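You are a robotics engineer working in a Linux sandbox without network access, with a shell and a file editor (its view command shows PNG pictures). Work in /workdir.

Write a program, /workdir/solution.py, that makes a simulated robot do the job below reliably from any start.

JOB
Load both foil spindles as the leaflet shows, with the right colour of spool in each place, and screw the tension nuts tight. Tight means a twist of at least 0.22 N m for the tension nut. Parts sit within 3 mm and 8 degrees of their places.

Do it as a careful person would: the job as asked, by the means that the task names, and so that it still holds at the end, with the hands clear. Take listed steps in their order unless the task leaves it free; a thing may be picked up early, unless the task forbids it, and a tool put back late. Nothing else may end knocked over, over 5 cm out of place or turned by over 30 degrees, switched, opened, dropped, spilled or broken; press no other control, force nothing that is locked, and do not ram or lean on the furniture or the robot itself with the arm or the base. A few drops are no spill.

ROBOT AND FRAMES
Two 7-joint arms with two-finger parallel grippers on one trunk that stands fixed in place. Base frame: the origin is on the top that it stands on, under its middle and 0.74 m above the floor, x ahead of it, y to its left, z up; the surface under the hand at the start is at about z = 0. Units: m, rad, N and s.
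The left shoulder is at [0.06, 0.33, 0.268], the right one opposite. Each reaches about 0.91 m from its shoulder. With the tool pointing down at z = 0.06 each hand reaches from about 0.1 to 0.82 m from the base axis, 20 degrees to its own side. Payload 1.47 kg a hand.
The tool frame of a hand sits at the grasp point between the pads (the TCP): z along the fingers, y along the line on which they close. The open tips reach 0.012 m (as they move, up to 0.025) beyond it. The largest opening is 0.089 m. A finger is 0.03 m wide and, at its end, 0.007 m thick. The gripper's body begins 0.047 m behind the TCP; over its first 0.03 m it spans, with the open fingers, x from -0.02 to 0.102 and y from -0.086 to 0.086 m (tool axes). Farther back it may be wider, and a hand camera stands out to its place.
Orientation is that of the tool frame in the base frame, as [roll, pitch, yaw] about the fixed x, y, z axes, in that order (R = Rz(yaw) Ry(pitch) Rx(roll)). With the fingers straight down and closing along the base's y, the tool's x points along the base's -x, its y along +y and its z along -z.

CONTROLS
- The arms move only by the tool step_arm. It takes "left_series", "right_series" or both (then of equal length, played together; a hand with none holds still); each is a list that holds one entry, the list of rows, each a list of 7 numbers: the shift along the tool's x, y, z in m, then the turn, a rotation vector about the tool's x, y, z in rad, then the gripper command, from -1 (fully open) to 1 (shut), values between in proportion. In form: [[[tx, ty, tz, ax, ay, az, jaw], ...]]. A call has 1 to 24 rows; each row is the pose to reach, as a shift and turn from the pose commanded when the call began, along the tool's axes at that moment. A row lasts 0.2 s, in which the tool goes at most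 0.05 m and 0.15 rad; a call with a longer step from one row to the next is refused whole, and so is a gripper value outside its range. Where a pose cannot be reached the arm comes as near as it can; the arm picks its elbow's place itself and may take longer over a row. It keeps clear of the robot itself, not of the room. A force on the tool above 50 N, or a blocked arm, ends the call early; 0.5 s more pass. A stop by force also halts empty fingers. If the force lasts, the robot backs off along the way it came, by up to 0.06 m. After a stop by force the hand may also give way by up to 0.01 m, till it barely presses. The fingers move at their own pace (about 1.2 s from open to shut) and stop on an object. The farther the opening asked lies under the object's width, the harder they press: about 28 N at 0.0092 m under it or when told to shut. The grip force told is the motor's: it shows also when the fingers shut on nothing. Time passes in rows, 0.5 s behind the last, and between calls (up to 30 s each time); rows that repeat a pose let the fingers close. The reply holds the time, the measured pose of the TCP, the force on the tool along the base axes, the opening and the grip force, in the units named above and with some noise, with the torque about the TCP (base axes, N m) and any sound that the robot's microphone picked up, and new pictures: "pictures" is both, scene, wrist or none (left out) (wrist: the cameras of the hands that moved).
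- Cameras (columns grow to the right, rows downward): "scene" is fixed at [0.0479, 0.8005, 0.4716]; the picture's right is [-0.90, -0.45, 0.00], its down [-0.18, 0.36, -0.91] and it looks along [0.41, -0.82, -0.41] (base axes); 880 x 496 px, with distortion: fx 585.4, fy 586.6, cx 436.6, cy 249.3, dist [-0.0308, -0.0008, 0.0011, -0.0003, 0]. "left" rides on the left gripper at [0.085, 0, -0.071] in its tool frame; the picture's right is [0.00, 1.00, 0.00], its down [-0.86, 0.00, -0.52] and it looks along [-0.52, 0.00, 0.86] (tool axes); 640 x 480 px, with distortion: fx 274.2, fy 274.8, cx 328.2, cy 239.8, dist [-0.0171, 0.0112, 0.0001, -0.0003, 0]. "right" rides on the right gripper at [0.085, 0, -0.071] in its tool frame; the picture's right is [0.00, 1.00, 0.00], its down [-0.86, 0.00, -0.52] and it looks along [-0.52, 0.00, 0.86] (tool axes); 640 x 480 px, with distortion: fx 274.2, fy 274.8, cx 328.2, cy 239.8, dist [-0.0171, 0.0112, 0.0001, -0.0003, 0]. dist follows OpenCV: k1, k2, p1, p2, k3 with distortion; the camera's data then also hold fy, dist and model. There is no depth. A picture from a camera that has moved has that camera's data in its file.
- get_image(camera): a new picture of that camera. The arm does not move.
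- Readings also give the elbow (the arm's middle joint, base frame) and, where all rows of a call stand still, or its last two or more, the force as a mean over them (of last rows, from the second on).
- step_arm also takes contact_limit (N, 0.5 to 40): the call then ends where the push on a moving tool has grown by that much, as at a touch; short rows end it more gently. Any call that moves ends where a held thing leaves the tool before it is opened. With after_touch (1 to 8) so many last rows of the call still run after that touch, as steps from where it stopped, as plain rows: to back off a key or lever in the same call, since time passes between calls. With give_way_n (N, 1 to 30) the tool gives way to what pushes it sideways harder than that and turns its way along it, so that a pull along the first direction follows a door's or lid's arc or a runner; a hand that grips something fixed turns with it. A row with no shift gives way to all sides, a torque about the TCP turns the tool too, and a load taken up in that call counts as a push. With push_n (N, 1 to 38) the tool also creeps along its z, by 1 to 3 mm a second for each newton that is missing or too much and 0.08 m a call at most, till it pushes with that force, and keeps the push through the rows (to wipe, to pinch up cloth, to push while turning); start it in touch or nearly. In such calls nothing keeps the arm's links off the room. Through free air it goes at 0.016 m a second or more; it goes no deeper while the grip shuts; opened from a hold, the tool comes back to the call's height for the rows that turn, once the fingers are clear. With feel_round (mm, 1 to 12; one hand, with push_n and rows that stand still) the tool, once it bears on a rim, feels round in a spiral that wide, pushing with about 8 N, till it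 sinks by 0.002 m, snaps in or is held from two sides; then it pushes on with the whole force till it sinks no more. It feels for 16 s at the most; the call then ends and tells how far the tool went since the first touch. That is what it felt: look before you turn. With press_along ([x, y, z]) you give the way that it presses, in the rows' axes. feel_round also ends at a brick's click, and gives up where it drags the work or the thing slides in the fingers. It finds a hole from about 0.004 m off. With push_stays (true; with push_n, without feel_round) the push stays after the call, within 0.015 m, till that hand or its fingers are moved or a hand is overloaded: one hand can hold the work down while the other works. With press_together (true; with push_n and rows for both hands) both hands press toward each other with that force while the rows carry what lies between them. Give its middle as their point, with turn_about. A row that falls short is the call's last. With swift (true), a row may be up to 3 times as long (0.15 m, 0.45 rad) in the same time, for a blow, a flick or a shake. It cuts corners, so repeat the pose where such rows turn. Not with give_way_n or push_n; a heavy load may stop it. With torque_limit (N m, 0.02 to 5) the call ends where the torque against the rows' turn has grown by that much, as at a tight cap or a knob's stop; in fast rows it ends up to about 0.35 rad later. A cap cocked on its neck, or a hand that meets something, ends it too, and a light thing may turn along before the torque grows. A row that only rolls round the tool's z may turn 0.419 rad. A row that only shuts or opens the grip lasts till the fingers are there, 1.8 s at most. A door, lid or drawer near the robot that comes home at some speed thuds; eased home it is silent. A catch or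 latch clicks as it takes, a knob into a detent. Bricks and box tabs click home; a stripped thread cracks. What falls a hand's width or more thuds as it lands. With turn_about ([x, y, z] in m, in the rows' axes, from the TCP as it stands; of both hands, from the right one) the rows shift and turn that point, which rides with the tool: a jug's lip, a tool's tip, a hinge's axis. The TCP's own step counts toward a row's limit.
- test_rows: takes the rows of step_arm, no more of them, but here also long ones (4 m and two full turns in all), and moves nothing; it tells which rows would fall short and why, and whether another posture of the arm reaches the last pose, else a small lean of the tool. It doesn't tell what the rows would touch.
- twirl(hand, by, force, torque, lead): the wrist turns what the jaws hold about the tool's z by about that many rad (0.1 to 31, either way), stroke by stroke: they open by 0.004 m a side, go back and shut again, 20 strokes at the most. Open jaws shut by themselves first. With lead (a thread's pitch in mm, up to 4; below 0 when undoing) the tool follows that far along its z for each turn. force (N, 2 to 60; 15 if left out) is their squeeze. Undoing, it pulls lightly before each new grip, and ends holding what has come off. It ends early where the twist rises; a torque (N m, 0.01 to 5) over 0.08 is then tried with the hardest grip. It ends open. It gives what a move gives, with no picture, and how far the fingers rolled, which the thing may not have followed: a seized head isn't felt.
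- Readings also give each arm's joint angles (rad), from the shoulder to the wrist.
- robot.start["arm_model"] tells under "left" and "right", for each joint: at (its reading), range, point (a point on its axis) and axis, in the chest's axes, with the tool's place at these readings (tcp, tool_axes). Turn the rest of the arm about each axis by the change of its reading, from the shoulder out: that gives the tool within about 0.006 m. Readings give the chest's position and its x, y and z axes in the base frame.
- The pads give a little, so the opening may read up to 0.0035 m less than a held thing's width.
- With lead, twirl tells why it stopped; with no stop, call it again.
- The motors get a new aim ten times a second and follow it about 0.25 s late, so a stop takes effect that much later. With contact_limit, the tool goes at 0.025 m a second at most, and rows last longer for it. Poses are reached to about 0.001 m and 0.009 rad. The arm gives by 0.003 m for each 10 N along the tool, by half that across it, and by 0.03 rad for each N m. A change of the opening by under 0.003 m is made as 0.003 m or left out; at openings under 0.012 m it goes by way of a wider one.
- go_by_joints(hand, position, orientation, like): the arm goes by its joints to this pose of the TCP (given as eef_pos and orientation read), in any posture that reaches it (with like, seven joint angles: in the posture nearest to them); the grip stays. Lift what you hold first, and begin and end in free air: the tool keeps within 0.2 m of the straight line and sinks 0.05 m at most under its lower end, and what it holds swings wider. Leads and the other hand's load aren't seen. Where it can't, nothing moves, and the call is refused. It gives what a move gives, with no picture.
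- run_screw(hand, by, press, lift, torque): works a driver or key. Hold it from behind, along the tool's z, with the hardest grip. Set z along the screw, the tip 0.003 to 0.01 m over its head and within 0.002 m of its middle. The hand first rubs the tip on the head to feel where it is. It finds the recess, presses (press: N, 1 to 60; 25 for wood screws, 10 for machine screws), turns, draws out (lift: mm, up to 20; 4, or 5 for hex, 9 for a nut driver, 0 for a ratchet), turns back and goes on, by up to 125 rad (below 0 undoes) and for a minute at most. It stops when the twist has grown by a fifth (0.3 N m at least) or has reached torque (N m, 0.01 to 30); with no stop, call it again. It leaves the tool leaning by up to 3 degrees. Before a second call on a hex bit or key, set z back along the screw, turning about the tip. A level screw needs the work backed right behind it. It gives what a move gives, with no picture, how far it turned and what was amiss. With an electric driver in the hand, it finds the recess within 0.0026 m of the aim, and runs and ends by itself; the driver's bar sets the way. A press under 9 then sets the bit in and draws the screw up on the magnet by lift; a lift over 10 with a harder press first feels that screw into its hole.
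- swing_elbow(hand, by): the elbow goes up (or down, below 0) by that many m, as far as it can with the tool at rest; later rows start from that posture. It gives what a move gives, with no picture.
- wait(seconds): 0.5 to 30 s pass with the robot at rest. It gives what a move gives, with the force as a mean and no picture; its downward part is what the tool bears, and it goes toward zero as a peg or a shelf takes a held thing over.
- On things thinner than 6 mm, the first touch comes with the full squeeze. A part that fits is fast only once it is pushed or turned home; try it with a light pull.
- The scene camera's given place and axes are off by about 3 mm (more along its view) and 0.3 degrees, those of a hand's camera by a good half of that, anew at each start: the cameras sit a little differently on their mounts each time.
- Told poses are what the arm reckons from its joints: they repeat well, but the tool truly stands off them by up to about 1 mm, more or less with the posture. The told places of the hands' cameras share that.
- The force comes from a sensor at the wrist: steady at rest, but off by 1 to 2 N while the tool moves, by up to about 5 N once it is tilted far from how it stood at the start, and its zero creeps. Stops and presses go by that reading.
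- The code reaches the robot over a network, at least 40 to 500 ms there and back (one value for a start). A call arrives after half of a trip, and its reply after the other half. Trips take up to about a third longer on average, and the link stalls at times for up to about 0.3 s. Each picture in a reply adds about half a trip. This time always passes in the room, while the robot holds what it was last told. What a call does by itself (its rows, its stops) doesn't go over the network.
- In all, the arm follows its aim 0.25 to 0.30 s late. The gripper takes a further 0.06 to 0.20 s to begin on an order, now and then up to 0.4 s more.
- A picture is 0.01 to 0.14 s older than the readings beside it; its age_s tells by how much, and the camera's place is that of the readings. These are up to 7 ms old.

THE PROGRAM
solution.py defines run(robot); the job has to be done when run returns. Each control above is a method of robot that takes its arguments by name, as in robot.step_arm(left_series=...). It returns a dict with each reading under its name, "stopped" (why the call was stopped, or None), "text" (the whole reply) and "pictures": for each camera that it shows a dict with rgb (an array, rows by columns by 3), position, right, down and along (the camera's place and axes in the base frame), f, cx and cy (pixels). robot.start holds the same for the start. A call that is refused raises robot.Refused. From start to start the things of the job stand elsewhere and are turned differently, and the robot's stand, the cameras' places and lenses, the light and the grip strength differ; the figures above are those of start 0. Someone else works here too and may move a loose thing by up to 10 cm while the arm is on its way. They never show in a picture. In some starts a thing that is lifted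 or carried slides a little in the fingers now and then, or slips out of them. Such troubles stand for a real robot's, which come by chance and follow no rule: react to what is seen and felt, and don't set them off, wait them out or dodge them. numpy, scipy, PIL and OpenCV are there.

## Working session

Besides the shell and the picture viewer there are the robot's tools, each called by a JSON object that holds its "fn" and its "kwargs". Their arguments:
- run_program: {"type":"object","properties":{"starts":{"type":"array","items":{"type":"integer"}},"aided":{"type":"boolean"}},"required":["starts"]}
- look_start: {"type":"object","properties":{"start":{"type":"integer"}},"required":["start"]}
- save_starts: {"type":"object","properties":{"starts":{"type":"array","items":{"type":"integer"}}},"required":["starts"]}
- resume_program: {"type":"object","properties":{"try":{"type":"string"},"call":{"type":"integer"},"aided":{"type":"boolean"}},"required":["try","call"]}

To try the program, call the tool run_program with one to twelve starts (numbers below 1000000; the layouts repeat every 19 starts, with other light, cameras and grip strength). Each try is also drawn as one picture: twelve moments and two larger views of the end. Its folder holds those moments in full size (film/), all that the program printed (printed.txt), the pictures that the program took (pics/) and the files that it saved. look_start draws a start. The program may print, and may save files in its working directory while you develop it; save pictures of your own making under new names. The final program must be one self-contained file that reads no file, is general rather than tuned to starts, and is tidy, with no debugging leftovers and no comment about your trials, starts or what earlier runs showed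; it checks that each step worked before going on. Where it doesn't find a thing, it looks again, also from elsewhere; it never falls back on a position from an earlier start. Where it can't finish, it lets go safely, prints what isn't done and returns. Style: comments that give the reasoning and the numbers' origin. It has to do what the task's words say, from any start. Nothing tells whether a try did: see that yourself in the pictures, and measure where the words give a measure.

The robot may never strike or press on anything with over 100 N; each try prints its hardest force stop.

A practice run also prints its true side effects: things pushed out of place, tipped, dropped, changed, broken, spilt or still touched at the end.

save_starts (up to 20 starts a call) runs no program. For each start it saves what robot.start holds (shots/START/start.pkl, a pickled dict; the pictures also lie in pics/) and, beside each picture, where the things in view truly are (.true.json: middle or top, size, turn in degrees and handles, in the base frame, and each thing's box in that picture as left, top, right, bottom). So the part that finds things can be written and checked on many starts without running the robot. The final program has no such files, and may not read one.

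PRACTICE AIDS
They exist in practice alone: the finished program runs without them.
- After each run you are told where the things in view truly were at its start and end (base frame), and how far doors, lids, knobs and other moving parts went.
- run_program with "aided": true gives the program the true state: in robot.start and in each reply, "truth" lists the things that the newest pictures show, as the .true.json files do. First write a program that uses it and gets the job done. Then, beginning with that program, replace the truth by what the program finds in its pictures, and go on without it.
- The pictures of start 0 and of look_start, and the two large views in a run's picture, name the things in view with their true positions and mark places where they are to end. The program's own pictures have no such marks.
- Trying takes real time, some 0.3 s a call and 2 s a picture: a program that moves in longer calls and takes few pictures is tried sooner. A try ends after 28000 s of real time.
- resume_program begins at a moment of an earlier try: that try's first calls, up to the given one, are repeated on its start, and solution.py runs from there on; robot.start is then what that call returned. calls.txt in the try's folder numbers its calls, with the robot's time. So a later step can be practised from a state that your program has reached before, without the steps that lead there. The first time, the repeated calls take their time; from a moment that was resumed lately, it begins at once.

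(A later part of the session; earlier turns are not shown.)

```bash
cd /workdir && wc -l src/* && cat src/60_job.py
```

```text
   10 src/00_head.py
  156 src/10_geometry.py
  200 src/20_things.py
  192 src/30_view.py
  255 src/35_find.py
  323 src/40_arm.py
  125 src/50_control.py
   73 src/55_holds.py
  616 src/60_job.py
 1950 total
# --------------------------------------------------------------------------------------
# The job
# --------------------------------------------------------------------------------------

# The leaflet's steps: what goes on the left and the right spindle, seen from the stand's
# front, and its tilt. The lower end cones point their hubs up, the upper ones down.
LEAFLET = ((DISC, DISC, 0), (CONE, CONE, 0), (GOLD, BLUE, 0), (DOUBLE, DOUBLE, 0),
           (RED, SILVER, 0), (CONE, CONE, np.pi), (SPRING, SPRING, 0), (NUT, NUT, 0))

HOVER = 0.06            # from this high the camera shows a part clear of the fingers
OVER_TIP = 0.015        # a part that has slid in the fingers still clears the spindle
LONGEST_FALL = 0.025    # a part may slide down the last bit of its spindle by itself
TOUCH = 5               # newtons: well over the 2 N by which the force is off in a move
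PUSH = 8                # enough to slide a part over the chamfers that centre it
LOOKOUT = 0.34          # the tool's height for a survey; the leaflet's top is at 0.27
TRIES = 20              # per part; a move by somebody else or a set-down each cost one

NUT_START = 0.171       # the height of a nut's middle when it is set on its stud
PITCH, NUT_TURNS = 0.00125, 6       # an M8 thread, and the turns from there to the spring
NUT_HOME = NUT_START - NUT_TURNS * PITCH
NUT_SLACK = 0.011       # between strokes the fingers open this much wider than the nut
LIGHT_GRIP = 0.0045     # shutting to this much under its width squeezes with about 12 N
# Torques in N m. The knurls make the reading peak about a quarter over the steady twist, so
# TIGHT proves the 0.22 asked for. A last stroke adds what the fingers can give, up to FIRM.
STIFF, TIGHT, FIRM = 0.15, 0.3, 0.5
# For turning, the hand is upright over the nut, with the fingertips just past its head.
NUT_HOLD = Part(NUT, Pose((fingertip(2 * NUT.radius) - 0.005) * UP, np.diag([1.0, -1, -1])))


@dataclass
class Seat:
    """The place of one part: its spindle, its tilt and the height of its middle."""
    kind: Kind
    spindle: int
    tilt: float
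    height: float

    def __str__(self):
        return f"{self.kind.name} on the {('left', 'right')[self.spindle]} spindle"


def seats():
    """All places in the leaflet's order. Rims bear on rims, and hubs vanish in the spools."""
    tops = [Stand.TOP, Stand.TOP]
    for *kinds, tilt in LEAFLET:
        for spindle, kind in enumerate(kinds):
            low, high = np.sort(kind.rim * np.cos(tilt))
            yield Seat(kind, spindle, tilt, NUT_START if kind is NUT else tops[spindle] - low)
            tops[spindle] += high - low


@dataclass
class Approach:
    """A way for an arm to come down to a place: `held` is the part in the tool frame,
    `place` its pose in the room, and `posture` the arm's at the top."""
    cost: float
    arm: Arm
    held: Part
    place: Pose
    posture: np.ndarray


COST = attrgetter("cost")


class Job:
    def __init__(self, robot):
        self.robot, self.room = robot, Room()
        self.arms = [Arm(robot, side) for side in HANDS]
        self.rng = np.random.default_rng(0)
        self.parking = {}       # where each arm waits while the other works
        self.tried = []         # the postures from which the present step has been tried
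        self.last_seen = None   # where the part for the present step was last

    # ---- Getting about ----

    def other(self, arm):
        return self.arms[arm is self.arms[0]]

    def space(self, arm, hand, work=None, other_at=None):
        """The room for an arm. The other arm is taken to be parked unless told otherwise."""
        other = self.other(arm)
        centres, radii = other.chain.balls((self.parking[other] if other_at is None else other_at)[None],
                                           hand_balls(MAX_OPENING)[::3])
        solids = [self.room.table.walls([each.chain.shoulder for each in self.arms]), *self.room.obstacles(work)]
        return Space(arm.chain, hand, solids, [*MAST, *other.chain.column], (centres[0], radii),
                     floor=0.08 if self.room.furnished else LOOKOUT)

    def present_space(self, arm):
        hand = hand_balls(arm.width)
        if arm.held:
            hand = np.r_[hand, [[*arm.held.pose.p, np.hypot(arm.held.kind.radius, arm.held.kind.height / 2)]]]
        return self.space(arm, hand, other_at=self.other(arm).joints)

    def travel(self, arm, goal):
        """Go to a posture on a free way. Where the robot refuses a leg or ends it in another
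        posture, the rest is planned anew, in shorter legs."""
        longest = 2.5
        for _ in range(5):
            space = self.present_space(arm)
            way = space.route(arm.joints, goal, self.rng)
            if way is None:
                raise Trouble(f"no free way for the {arm.side} arm")
            for q in [q for a, b in zip([arm.joints, *way], way) for q in space.legs(a, b, longest)]:
                before = arm.joints
                went = arm.go(q)
                self.check_grip(arm)
                if went and arm.reply["stopped"]:
                    why = arm.reply["stopped"]
                    arm.go(before)
                    raise Trouble(why)
                if not went or np.abs(arm.joints - q).max() > 0.5:
                    longest = max(0.6 * np.abs(q - before).max(), 0.2)
                    break
            else:
                return
        raise Trouble(f"the {arm.side} arm did not reach its posture")

    def park(self, arm):
        if np.abs(arm.joints - self.parking[arm]).max() > 0.2:
            self.travel(arm, self.parking[arm])

    def choose_parking(self, arm):
        """A folded posture with the fingers down, as far as can be from the stand and the
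        other arm. It must crowd no wall, and should leave room for a hand over each spindle."""
        q = np.array([[q1, q2, 0, q4, 0, np.pi - q2 - q4, 0] for q1, q2, q4 in product(
            np.linspace(-1.6, 1.6, 17), (0, -0.3, -0.55, -0.8), np.linspace(1.3, 2.3, 5))])
        space = self.space(arm, hand_balls(MAX_OPENING), other_at=np.zeros(7))
        (centres, radii), tools = arm.chain.balls(q, space.hand), arm.chain.pose(q).p
        aside = np.min([Rod(foot, foot + 0.5 * UP, 0).distance(centres) - radii
                        for foot in self.room.stand.out(Stand.FEET)], (0, 2))
        away = norm(tools - self.room.stand.p) + norm(tools - self.other(arm).chain.shoulder)
        return q[np.argmax(100 * np.minimum(space.clearance(q), 0.02) + 20 * np.minimum(aside, 0.13)
                           + away - 2 * norm(tools - arm.chain.shoulder) - 9 * (tools[:, 2] < 0.25))]

    # ---- Looking ----

    def hiders(self, arm):
        other = self.other(arm)
        return [*MAST, *arm.chain.column, *other.chain.column, *other.chain.hiders(other.joints)]

    def look(self, arm):
        """A picture from the hand, which also tells how a held part sits in the fingers."""
        view, held = arm.view(self.hiders(arm)), arm.held
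        if held:
            # Its depth and tilt are known best from where it stood, so the picture only
            # corrects what lies across the line of sight, unless it fits clearly better
            # with the part slid along the pads or turned between them.
            pose, (x, y, z) = arm.pose @ held.pose, arm.pose.R.T
            across = unit(np.cross(y, pose.p - view.camera.p))
            match = fit(view, held.kind, pose, freedom([0.002 * across, 0.0007 * y]))
            for slide, swing in ((0.004, 0.07), (0.012, 0.35)):
                slid = fit(view, held.kind, pose, freedom([slide * x, 0.0007 * y, slide * z], [swing * y]))
                match = slid if slid.score > match.score + 0.1 else match
            if match.score > PRESENT:
                held.pose = arm.pose.inverse() @ match.pose
            view.hiders.append(Part(held.kind, arm.pose @ held.pose).solid)
        return view

    def survey_from(self, arm):
        view = self.look(arm)
        self.room.survey(view)
        self.room.watch(view)
        return view

    def lookouts(self, arm, places, worth):
        """Postures high over the table, each with the worth of what its camera would show."""
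        space, shoulder = self.present_space(arm), arm.chain.shoulder
        for _ in range(50):
            spot = shoulder + self.rng.uniform(0.2, 0.62) * level(self.rng.uniform(-np.pi, np.pi))
            tool = Pose(np.r_[spot[:2], LOOKOUT], tool_axes(self.rng.choice(HEADINGS), self.rng.uniform(0, 0.7)))
            q = arm.chain.postures(tool)
            if len(q):
                effort = arm.chain.awkwardness(q) + 0.4 * np.abs(q - arm.joints).max(1)
                q = q[effort.argmin()]
                if space.clearance(q[None])[0] > 0.012:
                    view = View(self.robot.start["pictures"][arm.side], tool @ arm.mount,
                                Fingers.hiders(tool, arm.width) + self.hiders(arm))
                    yield worth[self.shown(view, places)].sum() / (3 + effort.min()), arm, q

    def shown(self, view, places):
        return view.shows(places, self.room.leaflet()) & (norm(places - view.camera.p) < SIGHT - 0.04)

    def search(self, done, near=None, views=()):
        """Look from ever new places until `done`. Each is chosen to show as much as it can of
        what has been seen least, above all near a given point."""
        views = list(views)
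        for _ in range(12):
            if done(views):
                return
            places = self.room.table.places(0.03, beyond=0.03).reshape(-1, 3)
            worth = 0.25 ** sum((self.shown(view, places) for view in views), np.zeros(len(places)))
            if near is not None:
                worth *= np.exp(-norm((places - near)[:, :2]) / 0.2)
            choices = [choice for arm in self.arms for choice in self.lookouts(arm, places, worth)]
            for _, arm, q in sorted(choices, key=lambda choice: -choice[0])[:4]:
                if self.present_space(arm).route(arm.joints, q, self.rng):
                    self.travel(arm, q)
                    views.append(self.survey_from(arm))
                    break

    def missing(self, kind):
        """Whether fewer parts of this kind are known than the leaflet calls for."""
        known = [part.kind for parts in (self.room.loose, *self.room.stacks) for part in parts]
        return known.count(kind) < [seat.kind for seat in seats()].count(kind)

    def first_survey(self):
        """Find the table, the stand, the leaflet and all sixteen parts."""
        self.search(lambda views: len(views) >= 6 and not any(map(self.missing, KINDS)),
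                    views=[self.survey_from(arm) for arm in self.arms])
        if not self.room.furnished:
            raise Trouble("the stand or the leaflet was not found")
        self.parking = {arm: self.choose_parking(arm) for arm in self.arms}

    # ---- Planning ----

    def path(self, held, place):
        """The poses of the tool on its way down to a place, and how far the part has yet to
        go from the last. A spindle is first looked at past the part."""
        tool, kind = place @ held.pose.inverse(), held.kind
        lean, backward = tool.R[2, 0], np.cross(tool.R[:, 1], UP)
        if self.room.spindle_at(place.p) is None:
            # Leaning its farthest, the hand comes in at a slant and so reaches under things.
            return (tool.shifted(HOVER * UP + 0.025 * (lean > 0.8) * backward), tool), 0.0
        top = tool.shifted(max(Stand.TIP + OVER_TIP + kind.height / 2 - place.p[2], 0.025) * UP)
        fall = max(lowest_on_spindle(held, place) - place.p[2], 0.0)
        # The more the hand leans, the farther ahead the part hides what lies under it.
        back = (kind.radius + 0.005 + 0.02 * lean) * backward
        return (top.shifted(back), top, tool.shifted(fall * UP)), fall

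    def work_space(self, arm, held, place):
        return self.space(arm, hand_balls(2 * held.kind.radius + SLACK), work=place.p)

    def ways_down(self, arm, held, places, paths, now):
        """The approaches to these places, best first. A second try should differ from the first."""
        options = self.work_space(arm, held, places[0]).options(paths, now, need=0.004, enough=0.016)
        return sorted((Approach(cost + 2 * sum(np.abs(q - old).max() < 0.5 for old in self.tried),
                                arm, held, places[index], q) for cost, index, q in options), key=COST)

    def approach(self, arm, held, places, now, longest_fall=0.0):
        """The best way down to one of these places, or None."""
        if not places:
            return None
        paths, falls = zip(*(self.path(held, place) for place in places))
        for best in self.ways_down(arm, held, places, paths, now) if falls[0] <= longest_fall else ():
            best.cost += 20 * falls[0]
            return best
        return None

    def approach_seat(self, arm, held, seat, now):
        point = self.room.foot(seat.spindle) + seat.height * UP
        return self.approach(arm, held, ways_to_leave(held, point, seat.tilt), now, LONGEST_FALL)

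    def free_spots(self):
        """Places on the table that both arms reach well and with room around, best first."""
        spots = self.room.table.places(0.02, beyond=-0.08).reshape(-1, 3)
        trunk = [*MAST, *(arm.chain.column[0] for arm in self.arms)]
        to_things, to_trunk = (np.min([solid.distance(spots + z * UP) for solid in solids for z in (0, 0.1, 0.2)], 0)
                               for solids in (self.room.obstacles(), trunk))
        stretch = np.max([norm(spots - arm.chain.shoulder * [1, 1, 0]) for arm in self.arms], 0)
        merit = 3 * np.minimum(to_things, 0.08) + np.minimum(to_trunk, 0.2) - np.maximum(stretch, 0.5)
        for _ in range(10):
            spot = spots[merit.argmax()]
            merit[norm(spots - spot) < 0.07] = -9
            yield spot

    def approach_table(self, arm, held, tilt, now, seat=None):
        """The best way to set a part down, or None. Given its seat, the way on counts too."""
        best = None
        for spot in self.free_spots():
            found = self.approach(arm, held, ways_to_leave(held, spot + held.kind.depth(tilt) * UP, tilt), now)
            if found and seat and (not best or found.cost < best.cost):
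                onward = self.pick_for_seat([Part(held.kind, found.place)], seat)
                found.cost += onward.cost / 2 if onward else 9
            best = min(filter(None, (best, found)), key=COST, default=None)
            if best and best.cost < 2.5:
                break
        return best

    @staticmethod
    def tilts_toward(seat):
        return sorted(seat.kind.rests(), key=lambda tilt: abs(tilt - seat.tilt))

    def best_pick(self, parts, tilt, onward):
< truncated lines 295-333 >
...opening(2 * kind.radius + SLACK)
            raise Trouble(f"the {kind.name} is not in the fingers")

    def go_over(self, approach):
        """Bring the hand to the top of an approach, and look from there."""
        self.park(self.other(approach.arm))
        self.tried.append(approach.posture)
        self.travel(approach.arm, approach.posture)
        return self.look(approach.arm)

    def confirm(self, arm, held, place):
        """The two ends of the way down to a place that has just been measured, if the arm
        can go that way from here."""
        path, fall = self.path(held, place)
        clearance = self.work_space(arm, held, place).sweep(arm.joints[None], [path[-2:]])[0]
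        if clearance < 0 or fall > 1.2 * LONGEST_FALL:
            raise Trouble(f"the way down for the {held.kind.name} is not free")
        return path[-2:]

    def pick(self, approach):
        arm, held, kind, room = approach.arm, approach.held, approach.held.kind, self.room
        self.last_seen = approach.place.p
        part = room.find_again(self.go_over(approach), kind, approach.place)
        if not part:
            raise Trouble(f"the {kind.name} is not as it was seen before")
        top, low = self.confirm(arm, held, part.pose)
        arm.opening = 2 * kind.radius + SLACK
        arm.move(top)
        try:
            if not arm.move(low, step=0.005, contact_limit=TOUCH, pictures="wrist"):
                raise Trouble(f"the fingers met something over the {kind.name}")
            view, sideways = self.look(arm), low.R[:, 1]
            steepness = unit(view.camera.p - part.pose.p)[2]    # a level look tells no distance
            ways = freedom(0.006 * np.array([sideways, steepness * np.cross(sideways, UP)]))
            match = fit(view, kind, part.pose, ways)
            if match.score < PRESENT or norm(match.pose.p - part.pose.p) > 0.005:
                raise Trouble(f"the {kind.name} is no longer between the fingers")
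            middle = arm.pose.into(match.pose.p) * [1, 0, 1]      # shutting centres it
            arm.set_opening(0)
            room.loose.remove(part)
            arm.held = Part(kind, Pose(middle, held.pose.R))
            self.check_grip(arm)
        finally:
            arm.move(top, step=0.02)
        self.check_grip(arm)

    def let_go(self, arm, **options):
        kind, arm.held = arm.held.kind, None
        arm.set_opening(2 * kind.radius + SLACK, **options)

    def set_down(self, arm, tilts, seat=None):
        """Leave the held part on the table, at the first of these tilts that can be done."""
        approach = next(filter(None, (self.approach_table(arm, arm.held, tilt, arm.joints, seat)
                                      for tilt in tilts)), None)
        if not approach:
            raise Trouble(f"there is no place to set the {arm.held.kind.name} down")
        held, place = arm.held, approach.place
        self.room.watch(self.go_over(approach))
        if any(part.solid.distance(place.p) < held.kind.radius + 0.005 for part in self.room.loose):
            raise Trouble("the place for setting down is taken")
        top, low = self.confirm(arm, held, place)
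        arm.move(top)
        try:
            arm.move(low.shifted(-0.001 * UP), step=0.005, contact_limit=TOUCH)
            self.check_grip(arm)
            self.let_go(arm)
            self.room.loose.append(Part(held.kind, place))
        finally:
            arm.move(top)

    def lower(self, arm, height):
        """Lead the held part down its spindle until the tool is at this height. Where it
        lands on the tip, the shaft's shoulder or a hub, it feels round for the way on. The
        rows are shorter at first, as the part may start out in touch."""
        # Caught there, a nut is 6 mm too high and any other part 12 mm or more.
        tolerance = 0.0025 if arm.held.kind is NUT else 0.005
        for _ in range(6):
            for end, step in ((arm.aim.p[2] - 0.03, 0.0025), (0, 0.005)):
                if arm.aim.p[2] < height or not arm.go_to_height(max(end, height - MM), step=step, contact_limit=PUSH):
                    break
            self.check_grip(arm)
            reached = arm.pose.p[2]
            if reached < height + tolerance:
                return
            arm.move(rest=2, push_n=6, feel_round=4, press_along=(-UP @ arm.aim.R).tolist())
            self.check_grip(arm)
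            if arm.pose.p[2] > reached - 0.0015:
                break
        raise Trouble(f"the {arm.held.kind.name} sticks {(arm.pose.p[2] - height) / MM:.0f} mm over its seat")

    def find_tip(self, view, spindle):
        """Where a spindle's tip is. The plate tells it within 3 mm, the tip itself better."""
        room = self.room
        plate_seen = room.measure_stand(view)
        tip = Pose(room.foot(spindle) + Stand.TIP * UP, np.eye(3))
        match = fit(view, Stud, tip, on_table(0.004), [part.solid for part in room.stacks[spindle]])
        if match.score > (0.25 if plate_seen else 0.3):
            return match.pose.p
        if plate_seen:
            return tip.p
        self.search(lambda views: views and room.measure_stand(views[-1]), near=room.stand.p)
        raise Trouble("the stand was not to be seen where it had been")

    def thread(self, approach, seat):
        """Put the held part on its spindle, and tell whether it is then seen in its seat.
        Part and tip are measured in one picture, so most of the camera's and the arm's
        errors drop out."""
        arm, held = approach.arm, approach.held
        tip = self.find_tip(self.go_over(approach), seat.spindle)
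        top, low = self.confirm(arm, held, Pose(np.r_[tip[:2], seat.height], approach.place.R))
        self.last_seen = tip
        arm.settle(top.shifted(-0.009 * UP))
        try:
            self.check_grip(arm)
            self.lower(arm, low.p[2])
            self.let_go(arm, pictures="wrist")
            return self.accept(seat, self.fit_on_spindle(fit, self.look(arm), seat), PRESENT)
        finally:
            arm.go_to_height(top.p[2])

    def fit_on_spindle(self, fitter, view, seat):
        foot = self.room.foot(seat.spindle)
        return fitter(view, seat.kind, Pose(foot + seat.height * UP, attitude(0, seat.tilt)),
                      freedom(np.diag([0.002, 0.002, 0.012])), [Rod(foot, foot + Stand.TIP * UP, Stand.SHAFT)])

    def accept(self, seat, match, least_score):
        """Count a seat as filled if the fit shows its part there. A spool that had stayed on
        a hub would be 12 mm too high; a view from above tells heights to about 6 mm."""
        part = Part(seat.kind, Pose(self.room.foot(seat.spindle) + seat.height * UP, match.pose.R))
        filled = (match.score > least_score and abs(match.pose.p[2] - seat.height) < 0.009
                  and abs(part.tilt - seat.tilt) < 0.1)
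        if filled:
            self.room.stacks[seat.spindle].append(part)
        return filled

    def inspect(self, seat):
        """Look down a spindle for a part that was last over it. Tells whether it is in its
        seat. One that hangs higher up or upside down counts as loose, to be taken off again."""
        view = self.go_over(self.approach_nut(seat.spindle))
        self.room.measure_stand(view)
        tilts = (0, np.pi) if seat.kind is NUT else (seat.tilt,)    # only a nut's ends look alike
        matches = [max((self.fit_on_spindle(fit_part, view, replace(seat, height=height, tilt=tilt))
                        for tilt in tilts), key=AGREEMENT)
                   for height in np.arange(seat.height, Stand.TIP + seat.kind.height, 0.02)]
        if self.accept(seat, matches[0], 0.28):
            return True
        best = max(matches, key=EVIDENCE)
        if best.score > FOUND:
            self.room.note([Part(seat.kind, best.pose, best.evidence)])
        return False

    def fetch(self, seat):
        """Get a part for this seat into a hand. Parts that are the right way up come first."""
        kind, room = seat.kind, self.room
        self.search(lambda views: not self.missing(kind), near=self.last_seen)
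        if self.missing(kind):
            room.tumbled.add(kind)
        parts = [part for part in room.loose if part.kind is kind]
        parts = [part for part in parts if abs(part.tilt - seat.tilt) < 0.1] or parts
        if not parts:
            raise Trouble(f"no {kind.name} is to be seen")
        approach = self.plan_pick(parts, seat)
        if not approach:    # it may have been seen wrongly, so it has to be found anew
            self.last_seen = parts[0].pose.p
            room.loose.remove(parts[0])
            raise Trouble(f"no way to take the {kind.name}")
        self.pick(approach)

    def load(self, seat):
        """One try at filling a seat, from whatever state the last try left."""
        if not any(arm.held for arm in self.arms):
            near = self.last_seen is not None and norm((self.last_seen - self.room.foot(seat.spindle))[:2]) < 0.06
            if near and self.inspect(seat):
                return
            self.fetch(seat)
        arm = next(arm for arm in self.arms if arm.held)
        if arm.held.kind is not seat.kind:
            self.set_down(arm, arm.held.kind.rests())
            raise Trouble("another part was in the way")
        approach = self.approach_seat(arm, arm.held, seat, arm.joints)
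        if not approach:
            self.set_down(arm, self.tilts_toward(seat), seat)
            raise Trouble(f"the {seat.kind.name} needs another grip")
        if not self.thread(approach, seat):
            raise Trouble(f"the {seat.kind.name} is not to be seen in its place")

    # ---- The nuts ----

    def approach_nut(self, spindle):
        """The way straight down to a spindle's nut that leaves the longest stroke for turning."""
        places, usable = ways_to_leave(NUT_HOLD, self.room.foot(spindle) + NUT_START * UP, 0), []
        paths = [self.path(NUT_HOLD, place)[0][-2:] for place in places]
        sink = paths[0][0].p[2] - paths[0][1].p[2]
        for arm in self.arms:
            space = self.work_space(arm, NUT_HOLD, places[0])
            ways = self.ways_down(arm, NUT_HOLD, places, paths, arm.joints)[:12]
            if ways:
                q = np.array([way.posture for way in ways])
                strokes = space.roll_room(q, 1, sink) + space.roll_room(q, -1, sink)
                usable += [replace(way, cost=way.cost + 12 / stroke)
                           for way, stroke in zip(ways, strokes) if stroke > 0.7]
        if not usable:
            raise Trouble("no room to turn the nut")
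        return min(usable, key=COST)

    def spin(self, arm, space, nut, angle):
        """Turn a nut with a light grip, stroke by stroke, by this angle or until it is stiff."""
        sense, left, width = np.sign(angle), abs(angle), 2 * NUT.radius
        while left > 0:
            arm.roll(-sense * space.roll_room(arm.joints[None], -sense)[0], then=width - LIGHT_GRIP)
            before, stroke = arm.aim, min(space.roll_room(arm.joints[None], sense)[0], left + 0.5)
            if stroke < 0.5:
                raise Trouble("no room to turn the nut")
            free = arm.roll(sense * stroke, lead=PITCH, then=width + NUT_SLACK, torque_limit=STIFF if sense > 0 else 1)
            if not free:
                stroke = (sense * turn_vector(before.R.T @ arm.aim.R)[2] + 0.1) % (2 * np.pi) - 0.1
                arm.set_opening(width + NUT_SLACK)
            nut.pose.p[2] = np.clip(nut.pose.p[2] - sense * stroke * PITCH / (2 * np.pi), NUT_HOME, NUT_START)
            left = (left - stroke) * free

    @staticmethod
    def tighten(arm, space, torque):
        """One slow stroke with the full grip. Tells whether the nut withstood this torque."""
        arm.roll(-min(space.roll_room(arm.joints[None], -1)[0], 0.6), then=0)
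        arm.move(rest=2)    # the twist from shutting on the knurls dies away
        withstood = not arm.roll(0.58, rate=0.025, torque_limit=torque)
        arm.set_opening(2 * NUT.radius + NUT_SLACK)
        return withstood

    def screw(self, seat):
        """Run a nut down its stud, then tighten it with the full grip."""
        nut, approach = self.room.stacks[seat.spindle][-1], self.approach_nut(seat.spindle)
        arm, view = approach.arm, self.go_over(approach)
        self.room.measure_stand(view)
        match = fit(view, NUT, nut.pose, on_table(0.003))
        if match.score < PRESENT:
            self.search(lambda views: views and self.room.measure_stand(views[-1]), near=self.room.stand.p)
            raise Trouble("the nut is not to be seen on its stud")
        place = Pose(match.pose.p, approach.place.R)
        top, low = self.confirm(arm, NUT_HOLD, place)
        space, width = self.work_space(arm, NUT_HOLD, place), 2 * NUT.radius
        arm.opening = width + NUT_SLACK
        arm.move(top)
        try:
            if not arm.move(low, step=0.005, contact_limit=TOUCH):
                raise Trouble("the fingers met something over the nut")
            for _ in range(2):
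                self.spin(arm, space, nut, 2 * np.pi * ((nut.pose.p[2] - NUT_HOME) / PITCH + 1))
                if nut.pose.p[2] < NUT_HOME + PITCH:
                    break
            else:   # stiff well before the spring: a crossed thread is undone, not forced
                self.spin(arm, space, nut, 2 * np.pi * (nut.pose.p[2] - NUT_START) / PITCH - 1)
                raise Trouble("the nut got stiff too early")
            if not any(self.tighten(arm, space, TIGHT) for _ in range(3)):
                raise Trouble("the nut is not tight yet")
            self.tighten(arm, space, FIRM)
        finally:
            arm.set_opening(width + SLACK)
            arm.go_to_height(top.p[2])

    # ---- All together ----

    def persist(self, name, step, *args):
        """Try a step until it works. Each try starts from what is seen and felt then, so even
        a refused call or a computation that fails on an odd picture is worth another."""
        self.tried, self.last_seen = [], None
        for _ in range(TRIES):
            try:
                step(*args)
                return True
            except Exception as trouble:
                print(f"{name}: {trouble}")
        return False

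    def clear(self, arm):
        if arm.held:
            self.set_down(arm, arm.held.kind.rests())
        self.park(arm)

    def run(self):
        steps = [("finding the things", self.first_survey)]
        for seat in seats():
            steps.append((f"putting the {seat}", self.load, seat))
            if seat.kind is NUT:
                steps.append((f"tightening the {seat}", self.screw, seat))
        while steps and self.persist(*steps[0]):
            steps.pop(0)
        for arm in self.parking:
            self.persist(f"clearing the {arm.side} hand", self.clear, arm)
        print("Not done: " + "; ".join(step[0] for step in steps) if steps else "Both spindles are loaded and tight.")


def run(robot):
    Job(robot).run()
```

```bash
cd /workdir && sed -n 290,338p src/60_job.py && cat src/35_find.py
```

```text
                    pick = self.approach(arm, held, places, arm.joints)
                    put = pick and (not best or pick.cost < best.cost) and onward(arm, held, pick.posture)
                    if put and (not best or pick.cost + put.cost < best.cost):
                        best, pick.cost = pick, pick.cost + put.cost
                if best and best.cost < 1.5:    # easy postures with full clearance
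                    return best
        return best

    def pick_for_seat(self, parts, seat):
        return self.best_pick(parts, seat.tilt, lambda arm, held, q: self.approach_seat(arm, held, seat, q))

    def pick_for_table(self, parts, tilt):
        return self.best_pick(parts, tilt, lambda arm, held, q: self.approach_table(arm, held, tilt, q))

    def plan_pick(self, parts, seat):
        """Take a part so that it can go straight to its seat; failing that, so that it can
        be set down where the other arm reaches it, or turned nearer to the right way up.
        A part that has rolled against another is freed by taking that one away first."""
        pick = self.pick_for_seat(parts, seat)
        for tilt in self.tilts_toward(seat):
            pick = pick or self.pick_for_table(parts, tilt)
        gaps = {other: parts[0].solid.distance(other.pose.p) for other in self.room.loose if other not in parts}
        for other in sorted(gaps, key=gaps.get):
            if not pick and gaps[other] < 0.09:
                pick = self.pick_for_table([other], other.tilt)
        return pick

    # ---- Taking and leaving ----

    def check_grip(self, arm):
        if arm.held and not arm.grips(arm.held.kind):
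            kind, arm.held, self.last_seen = arm.held.kind, None, arm.pose.p
            self.room.tumbled.add(kind)
            arm.set_opening(2 * kind.radius + SLACK)
            raise Trouble(f"the {kind.name} is not in the fingers")

    def go_over(self, approach):
        """Bring the hand to the top of an approach, and look from there."""
        self.park(self.other(approach.arm))
        self.tried.append(approach.posture)
        self.travel(approach.arm, approach.posture)
        return self.look(approach.arm)

    def confirm(self, arm, held, place):
        """The two ends of the way down to a place that has just been measured, if the arm
        can go that way from here."""
        path, fall = self.path(held, place)
        clearance = self.work_space(arm, held, place).sweep(arm.joints[None], [path[-2:]])[0]
        if clearance < 0 or fall > 1.2 * LONGEST_FALL:
# --------------------------------------------------------------------------------------
# Finding things in a picture
# --------------------------------------------------------------------------------------

SIGHT = 0.62        # beyond this distance the smallest part is under 11 pixels wide
FOUND = 0.38        # a fit's score: about twice what a search finds anywhere (see Match)
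PRESENT = 0.2       # enough for a part right where it is expected; knurls blur its outline


class Table:
    """The table top, as the rectangle round all that has been seen of it."""

    def __init__(self):
        self.cells = lattice(-1, 1, -1, 1, 0.008)
        self.bare, self.seen = np.zeros((2, *self.cells.shape[:2]), int)    # counts of pictures
        self.box = Box(flat_pose(0, 0, 0), np.array([0.05, 0.05, 9]))

    def add(self, view):
        cells = self.cells.reshape(-1, 3)
        seen = view.shows(cells) & (unit(cells - view.camera.p)[:, 2] < -0.35)
        seen = seen.reshape(self.seen.shape)
        bare = np.uint8(seen & (pick_pixels(view.mask("table"), view.project(self.cells)) > 0.9))
        # Specks, and the thin fringe where a wall takes on the table's colour, don't count.
        self.bare += cv2.morphologyEx(bare, cv2.MORPH_OPEN, np.ones((5, 5)))
        self.seen += seen
        count, labels, stats, _ = cv2.connectedComponentsWithStats(np.uint8(self.bare > 0.4 * self.seen))
        if count < 2:
            return
        top = labels == 1 + stats[1:, cv2.CC_STAT_AREA].argmax()
        rim = self.cells[top & (cv2.dilate(np.uint8(self.seen * ~top > 0), None) > 0)]

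        def extent(points, yaw):
            return np.sort(flat_pose(0, 0, yaw).into(points)[:, :2], 0)[[4, -5]]

        def on_sides(yaw):
            local = flat_pose(0, 0, yaw).into(rim)[:, None, :2]
            return np.exp(-((local - extent(rim, yaw)) / 0.01) ** 2).sum()

        yaw = max(np.radians(np.arange(-45, 45, 0.5)), key=on_sides) if len(rim) > 20 else 0.0
        low, high = extent(self.cells[top], yaw)
        middle = flat_pose(0, 0, yaw) @ flat_pose(*(low + high) / 2, 0)
        self.box = Box(middle, np.r_[(high - low) / 2, 9])

    def places(self, pitch, beyond=0.0, z=0.0):
        """A grid of points over the table."""
        x, y, _ = self.box.half + beyond
        return self.box.pose.out(lattice(-x, x, -y, y, pitch, z))

    def walls(self, feet):
        """Each edge of the table is taken for a wall, except the one that the robot stands
        at: there the elbows may go 0.45 m behind the mast. The shoulders have room to turn."""
        feet = self.box.pose.into(feet)[:, :2]
        sides = np.array([np.minimum(-self.box.half[:2], feet.min(0) - 0.16),
                          np.maximum(self.box.half[:2], feet.max(0) + 0.16)])
        mast = self.box.pose.into(np.zeros(3))[:2]
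        end, axis = np.unravel_index(np.abs(sides - mast).argmin(), (2, 2))
        sides[end, axis] = mast[axis] + (0.45 if end else -0.45)
        return Walls(self.box.pose @ flat_pose(*sides.mean(0), 0), np.r_[np.ptp(sides, axis=0) / 2, 9])


def locate(view, shape, hiders=()):
    """Find the stand or the leaflet. Each has a teal rectangle, whose long side is level:
    every teal blob of about its size is tried for it, both ways round. The shape's
    coloured patches must all show, which also tells its front from its back."""
    _, labels, stats, _ = cv2.connectedComponentsWithStats(
        cv2.morphologyEx(np.uint8(view.mask("teal")), cv2.MORPH_OPEN, None))
    matches = [Match(None)]
    for label in 1 + np.flatnonzero(stats[1:, cv2.CC_STAT_AREA] > 300):
        blob = view.on_plane(np.argwhere(labels == label)[::3, ::-1], shape.TEAL_MIDDLE[2])
        (x, y), (long, short), angle = cv2.minAreaRect(np.float32(blob[:, :2]))
        if not 0.8 < max(long, short) / shape.TEAL_LENGTH < 1.6:
            continue
        for yaw in np.radians(angle + 90 * (short > long) + np.array([0, 180])):
            pose = flat_pose(x, y, yaw) @ flat_pose(*-shape.TEAL_MIDDLE[:2], 0)
            match = fit(view, shape, pose, on_table(0.02, 0.08), hiders)
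            shares = [view.share(match.pose.out(patch.reshape(-1, 3)), *colours, hiders=hiders)
                      for patch, colours in shape.PATCHES]
            if match.score > FOUND and min(shares) > 0.1:
                matches.append(match)
    return max(matches, key=EVIDENCE)


def skin_share(view, kind, pose, colours, hiders):
    """The share of a part's surface in sight that has one of these colours."""
    skin = kind.skin[kind.in_sight(pose.into(view.camera.p), kind.skin)]
    return view.share(pose.out(skin), *colours, hiders=hiders)


def fit_part(view, kind, pose, ways, hiders=(), pull=0.03):
    """Fit a part, and lower its score where too little of it has the right colour."""
    match = fit(view, kind, pose, ways, hiders, pull)
    match.score *= min(1.0, skin_share(view, kind, match.pose, kind.colours, hiders) / 0.4)
    return match


def colour_spots(view, kind, table, hiders):
    """Places on the table where a part-sized patch has this kind's colour."""
    pitch, colours, height = 0.004, kind.colours, 0.7 * kind.height
    if kind is SILVER:      # its side mirrors the table; only its top and brown core stand out
        colours, height = (*colours, "cork"), kind.height
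    cells = table.places(pitch, z=height)
    mask = pick_pixels(view.mask(*colours), view.project(cells))
    size = kind.radius / pitch
    spots = cv2.GaussianBlur(mask, (0, 0), 0.7 * size) - cv2.GaussianBlur(mask, (0, 0), 1.6 * size)
    peaks = cells[(spots > 0.13) & (spots == cv2.dilate(spots, np.ones((int(size) * 2 + 1,) * 2)))]
    return peaks[view.shows(peaks, hiders) & (table.box.distance(peaks) < -0.005)
                 & (norm(peaks - view.camera.p) < SIGHT)]


def find_parts(view, kind, table, hiders, ground, tumbled):
    """The parts of a kind that a picture shows. Parts stand on either end, unless they have
    `tumbled`: then each side is tried too, every 30 degrees round. `ground` gives the
    height of what lies under a place."""
    found = []
    for spot in colour_spots(view, kind, table, hiders):
        spot, matches = view.on_plane(view.project(spot), ground(spot) + spot[2])[0], []
        for tilt in kind.rests():
            lying = not upright(tilt)
            place = np.r_[spot[:2], ground(spot) + kind.depth(tilt)]
            for heading in HEADINGS[::2] if lying else [0]:
                if tumbled or not lying:
                    matches.append(fit_part(view, kind, Pose(place, attitude(heading, tilt)),
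                                            on_table(0.012, 0.3 * lying), hiders))
        best = max(matches, key=EVIDENCE)
        if best.score > FOUND and best.seen > 0.75:
            found.append(Part(kind, best.pose, best.evidence))
    return found


class Room:
    """What is known about the table and the things on it."""

    def __init__(self):
        self.table = Table()
        self.fixtures = {Stand: Match(None), Leaflet: Match(None)}
        self.loose = []
        self.stacks = ([], [])      # the parts that sit rightly on each spindle
        self.tumbled = set()        # kinds of which one may have fallen over
        self.unread = []            # pictures not yet searched for parts

    @property
    def stand(self):
        return self.fixtures[Stand].pose

    @property
    def furnished(self):
        return all(match.pose for match in self.fixtures.values())

    def foot(self, spindle):
        return self.stand.out(Stand.FEET[spindle])

    def spindle_at(self, point):
        return next((i for i in (0, 1) if norm((point - self.foot(i))[:2]) < 0.012), None)

    def ground(self, point):
        return Stand.TOP * (np.abs(self.stand.into(point)[:2]) < Stand.HALF).all()

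    def spindles(self, but=None):
        """Solids for the spindles and what they carry."""
        return [solid for i in (0, 1) if i != but and self.stand for solid in (
            Rod(self.foot(i), self.foot(i) + Stand.TIP * UP, Stand.SHAFT),
            *(part.solid for part in self.stacks[i]))]

    def leaflet(self):
        return [Leaflet.solid(pose) for pose in [self.fixtures[Leaflet].pose] if pose]

    def obstacles(self, work=None):
        """All solids, except those at the point where the hand is to work."""
        spindle = None if work is None else self.spindle_at(work)
        plate = [Box(self.stand, (*Stand.HALF, Stand.TOP))] if self.stand and spindle is None else []
        return [*plate, *self.leaflet(), *self.spindles(but=spindle),
                *(part.solid for part in self.loose if work is None or norm(part.pose.p - work) > 0.01)]

    def measure_stand(self, view):
        """Fit the plate near its known place. Tells whether the picture shows it there."""
        hiders = [*self.leaflet(), *self.spindles(), *(part.solid for part in self.loose)]
        match = fit(view, Stand, self.stand, on_table(0.008, 0.03), hiders)
        if match.score <= FOUND:
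            self.set_stand(Match(self.stand))   # any later sight of it counts more than this
        elif match.seen > 0.25:
            self.set_stand(match)
        return match.score > FOUND

    def set_stand(self, match):
        for part in [*self.stacks[0], *self.stacks[1]]:
            part.pose = match.pose @ self.stand.inverse() @ part.pose
        self.fixtures[Stand] = match

    def survey(self, view):
        """Learn about the table, the stand and the leaflet from a picture. A fixture takes
        the place that the best picture gave, unless it now plainly stands elsewhere."""
        self.table.add(view)
        for shape, known in self.fixtures.items():
            match = locate(view, shape)
            if match.evidence > known.evidence or (
                    match.evidence > 0.5 * known.evidence and norm(match.pose.p - known.pose.p) > 0.01):
                self.set_stand(match) if shape is Stand else self.fixtures.update({shape: match})

    def note(self, seen):
        """Take in the parts seen in one picture. Two can't be in one place: the better evidence
        wins, the newer a bit sooner. Each sight of another kind also wears a known part's
        evidence down, so one misleading picture can't stand: glare makes gold look silver."""
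        def rivals(part, others):
            return [other for other in others if norm((other.pose.p - part.pose.p)[:2])
                    < 0.7 * (other.kind.radius + part.kind.radius)]

        for part in [part for part in seen if part is max(rivals(part, seen), key=EVIDENCE)]:
            known = rivals(part, self.loose)
            if all(part.evidence > 0.75 * other.evidence for other in known):
                self.loose = [other for other in self.loose if other not in known] + [part]
            for other in known:
                if other.kind is not part.kind:
                    other.evidence -= part.evidence

    def watch(self, view):
        """Bring the loose parts up to date. This waits until the leaflet is known, since
        the parts drawn on it look much like the real ones."""
        self.unread.append(view)
        while self.furnished and self.unread:
            view, hiders = self.unread.pop(0), self.leaflet() + self.spindles()
            self.loose = [part for part in self.loose if not self.gone(view, part, hiders)]
            self.note([part for kind in KINDS for part in
                       find_parts(view, kind, self.table, hiders, self.ground, kind in self.tumbled)])

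    def find_again(self, view, kind, place):
        """The part that a close picture shows in this place and this way round, or None.
        What was known of it no longer counts, since somebody may have moved it."""
        self.loose = [part for part in self.loose if norm(part.pose.p - place.p) > 0.01]
        self.watch(view)
        ways, hiders = on_table(0.012, 0.2 * (abs(place.R[2, 2]) < 0.99)), self.leaflet() + self.spindles()
        side_on = abs(unit(view.camera.p - place.p) @ place.R[:, 2]) < 0.5

        def merit(match):
            # Seen along the bore, only faint edges tell which way round it is, so here they all
            # count. From the side, a shadow can pass for a hub, but it has the table's colour.
            return match.agreement * (1 - side_on * skin_share(view, kind, match.pose, ["table"], hiders))

        match = max((fit(view, kind, Pose(place.p, R), ways, hiders)
                     for R in (place.R, place.R * [1, -1, -1])), key=merit)
        if match.score > PRESENT:
            self.note([Part(kind, match.pose, match.evidence)])
        for part in self.loose:
            agree = part.pose.R[:, 2] @ place.R[:, 2]
            if part.kind is kind and norm(part.pose.p - place.p) < 0.015 and (
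                    abs(agree) if kind.two_way else agree) > 0.9:
                part.pose = Pose(part.pose.p, turn_onto(place.R[:, 2], np.sign(agree) * part.pose.R[:, 2]) @ place.R)
                return part
        return None

    @staticmethod
    def gone(view, part, hiders):
        skin = part.pose.out(part.kind.skin)
        return view.shows(skin, hiders).mean() > 0.7 and view.share(skin, "table", hiders=hiders) > 0.8
```

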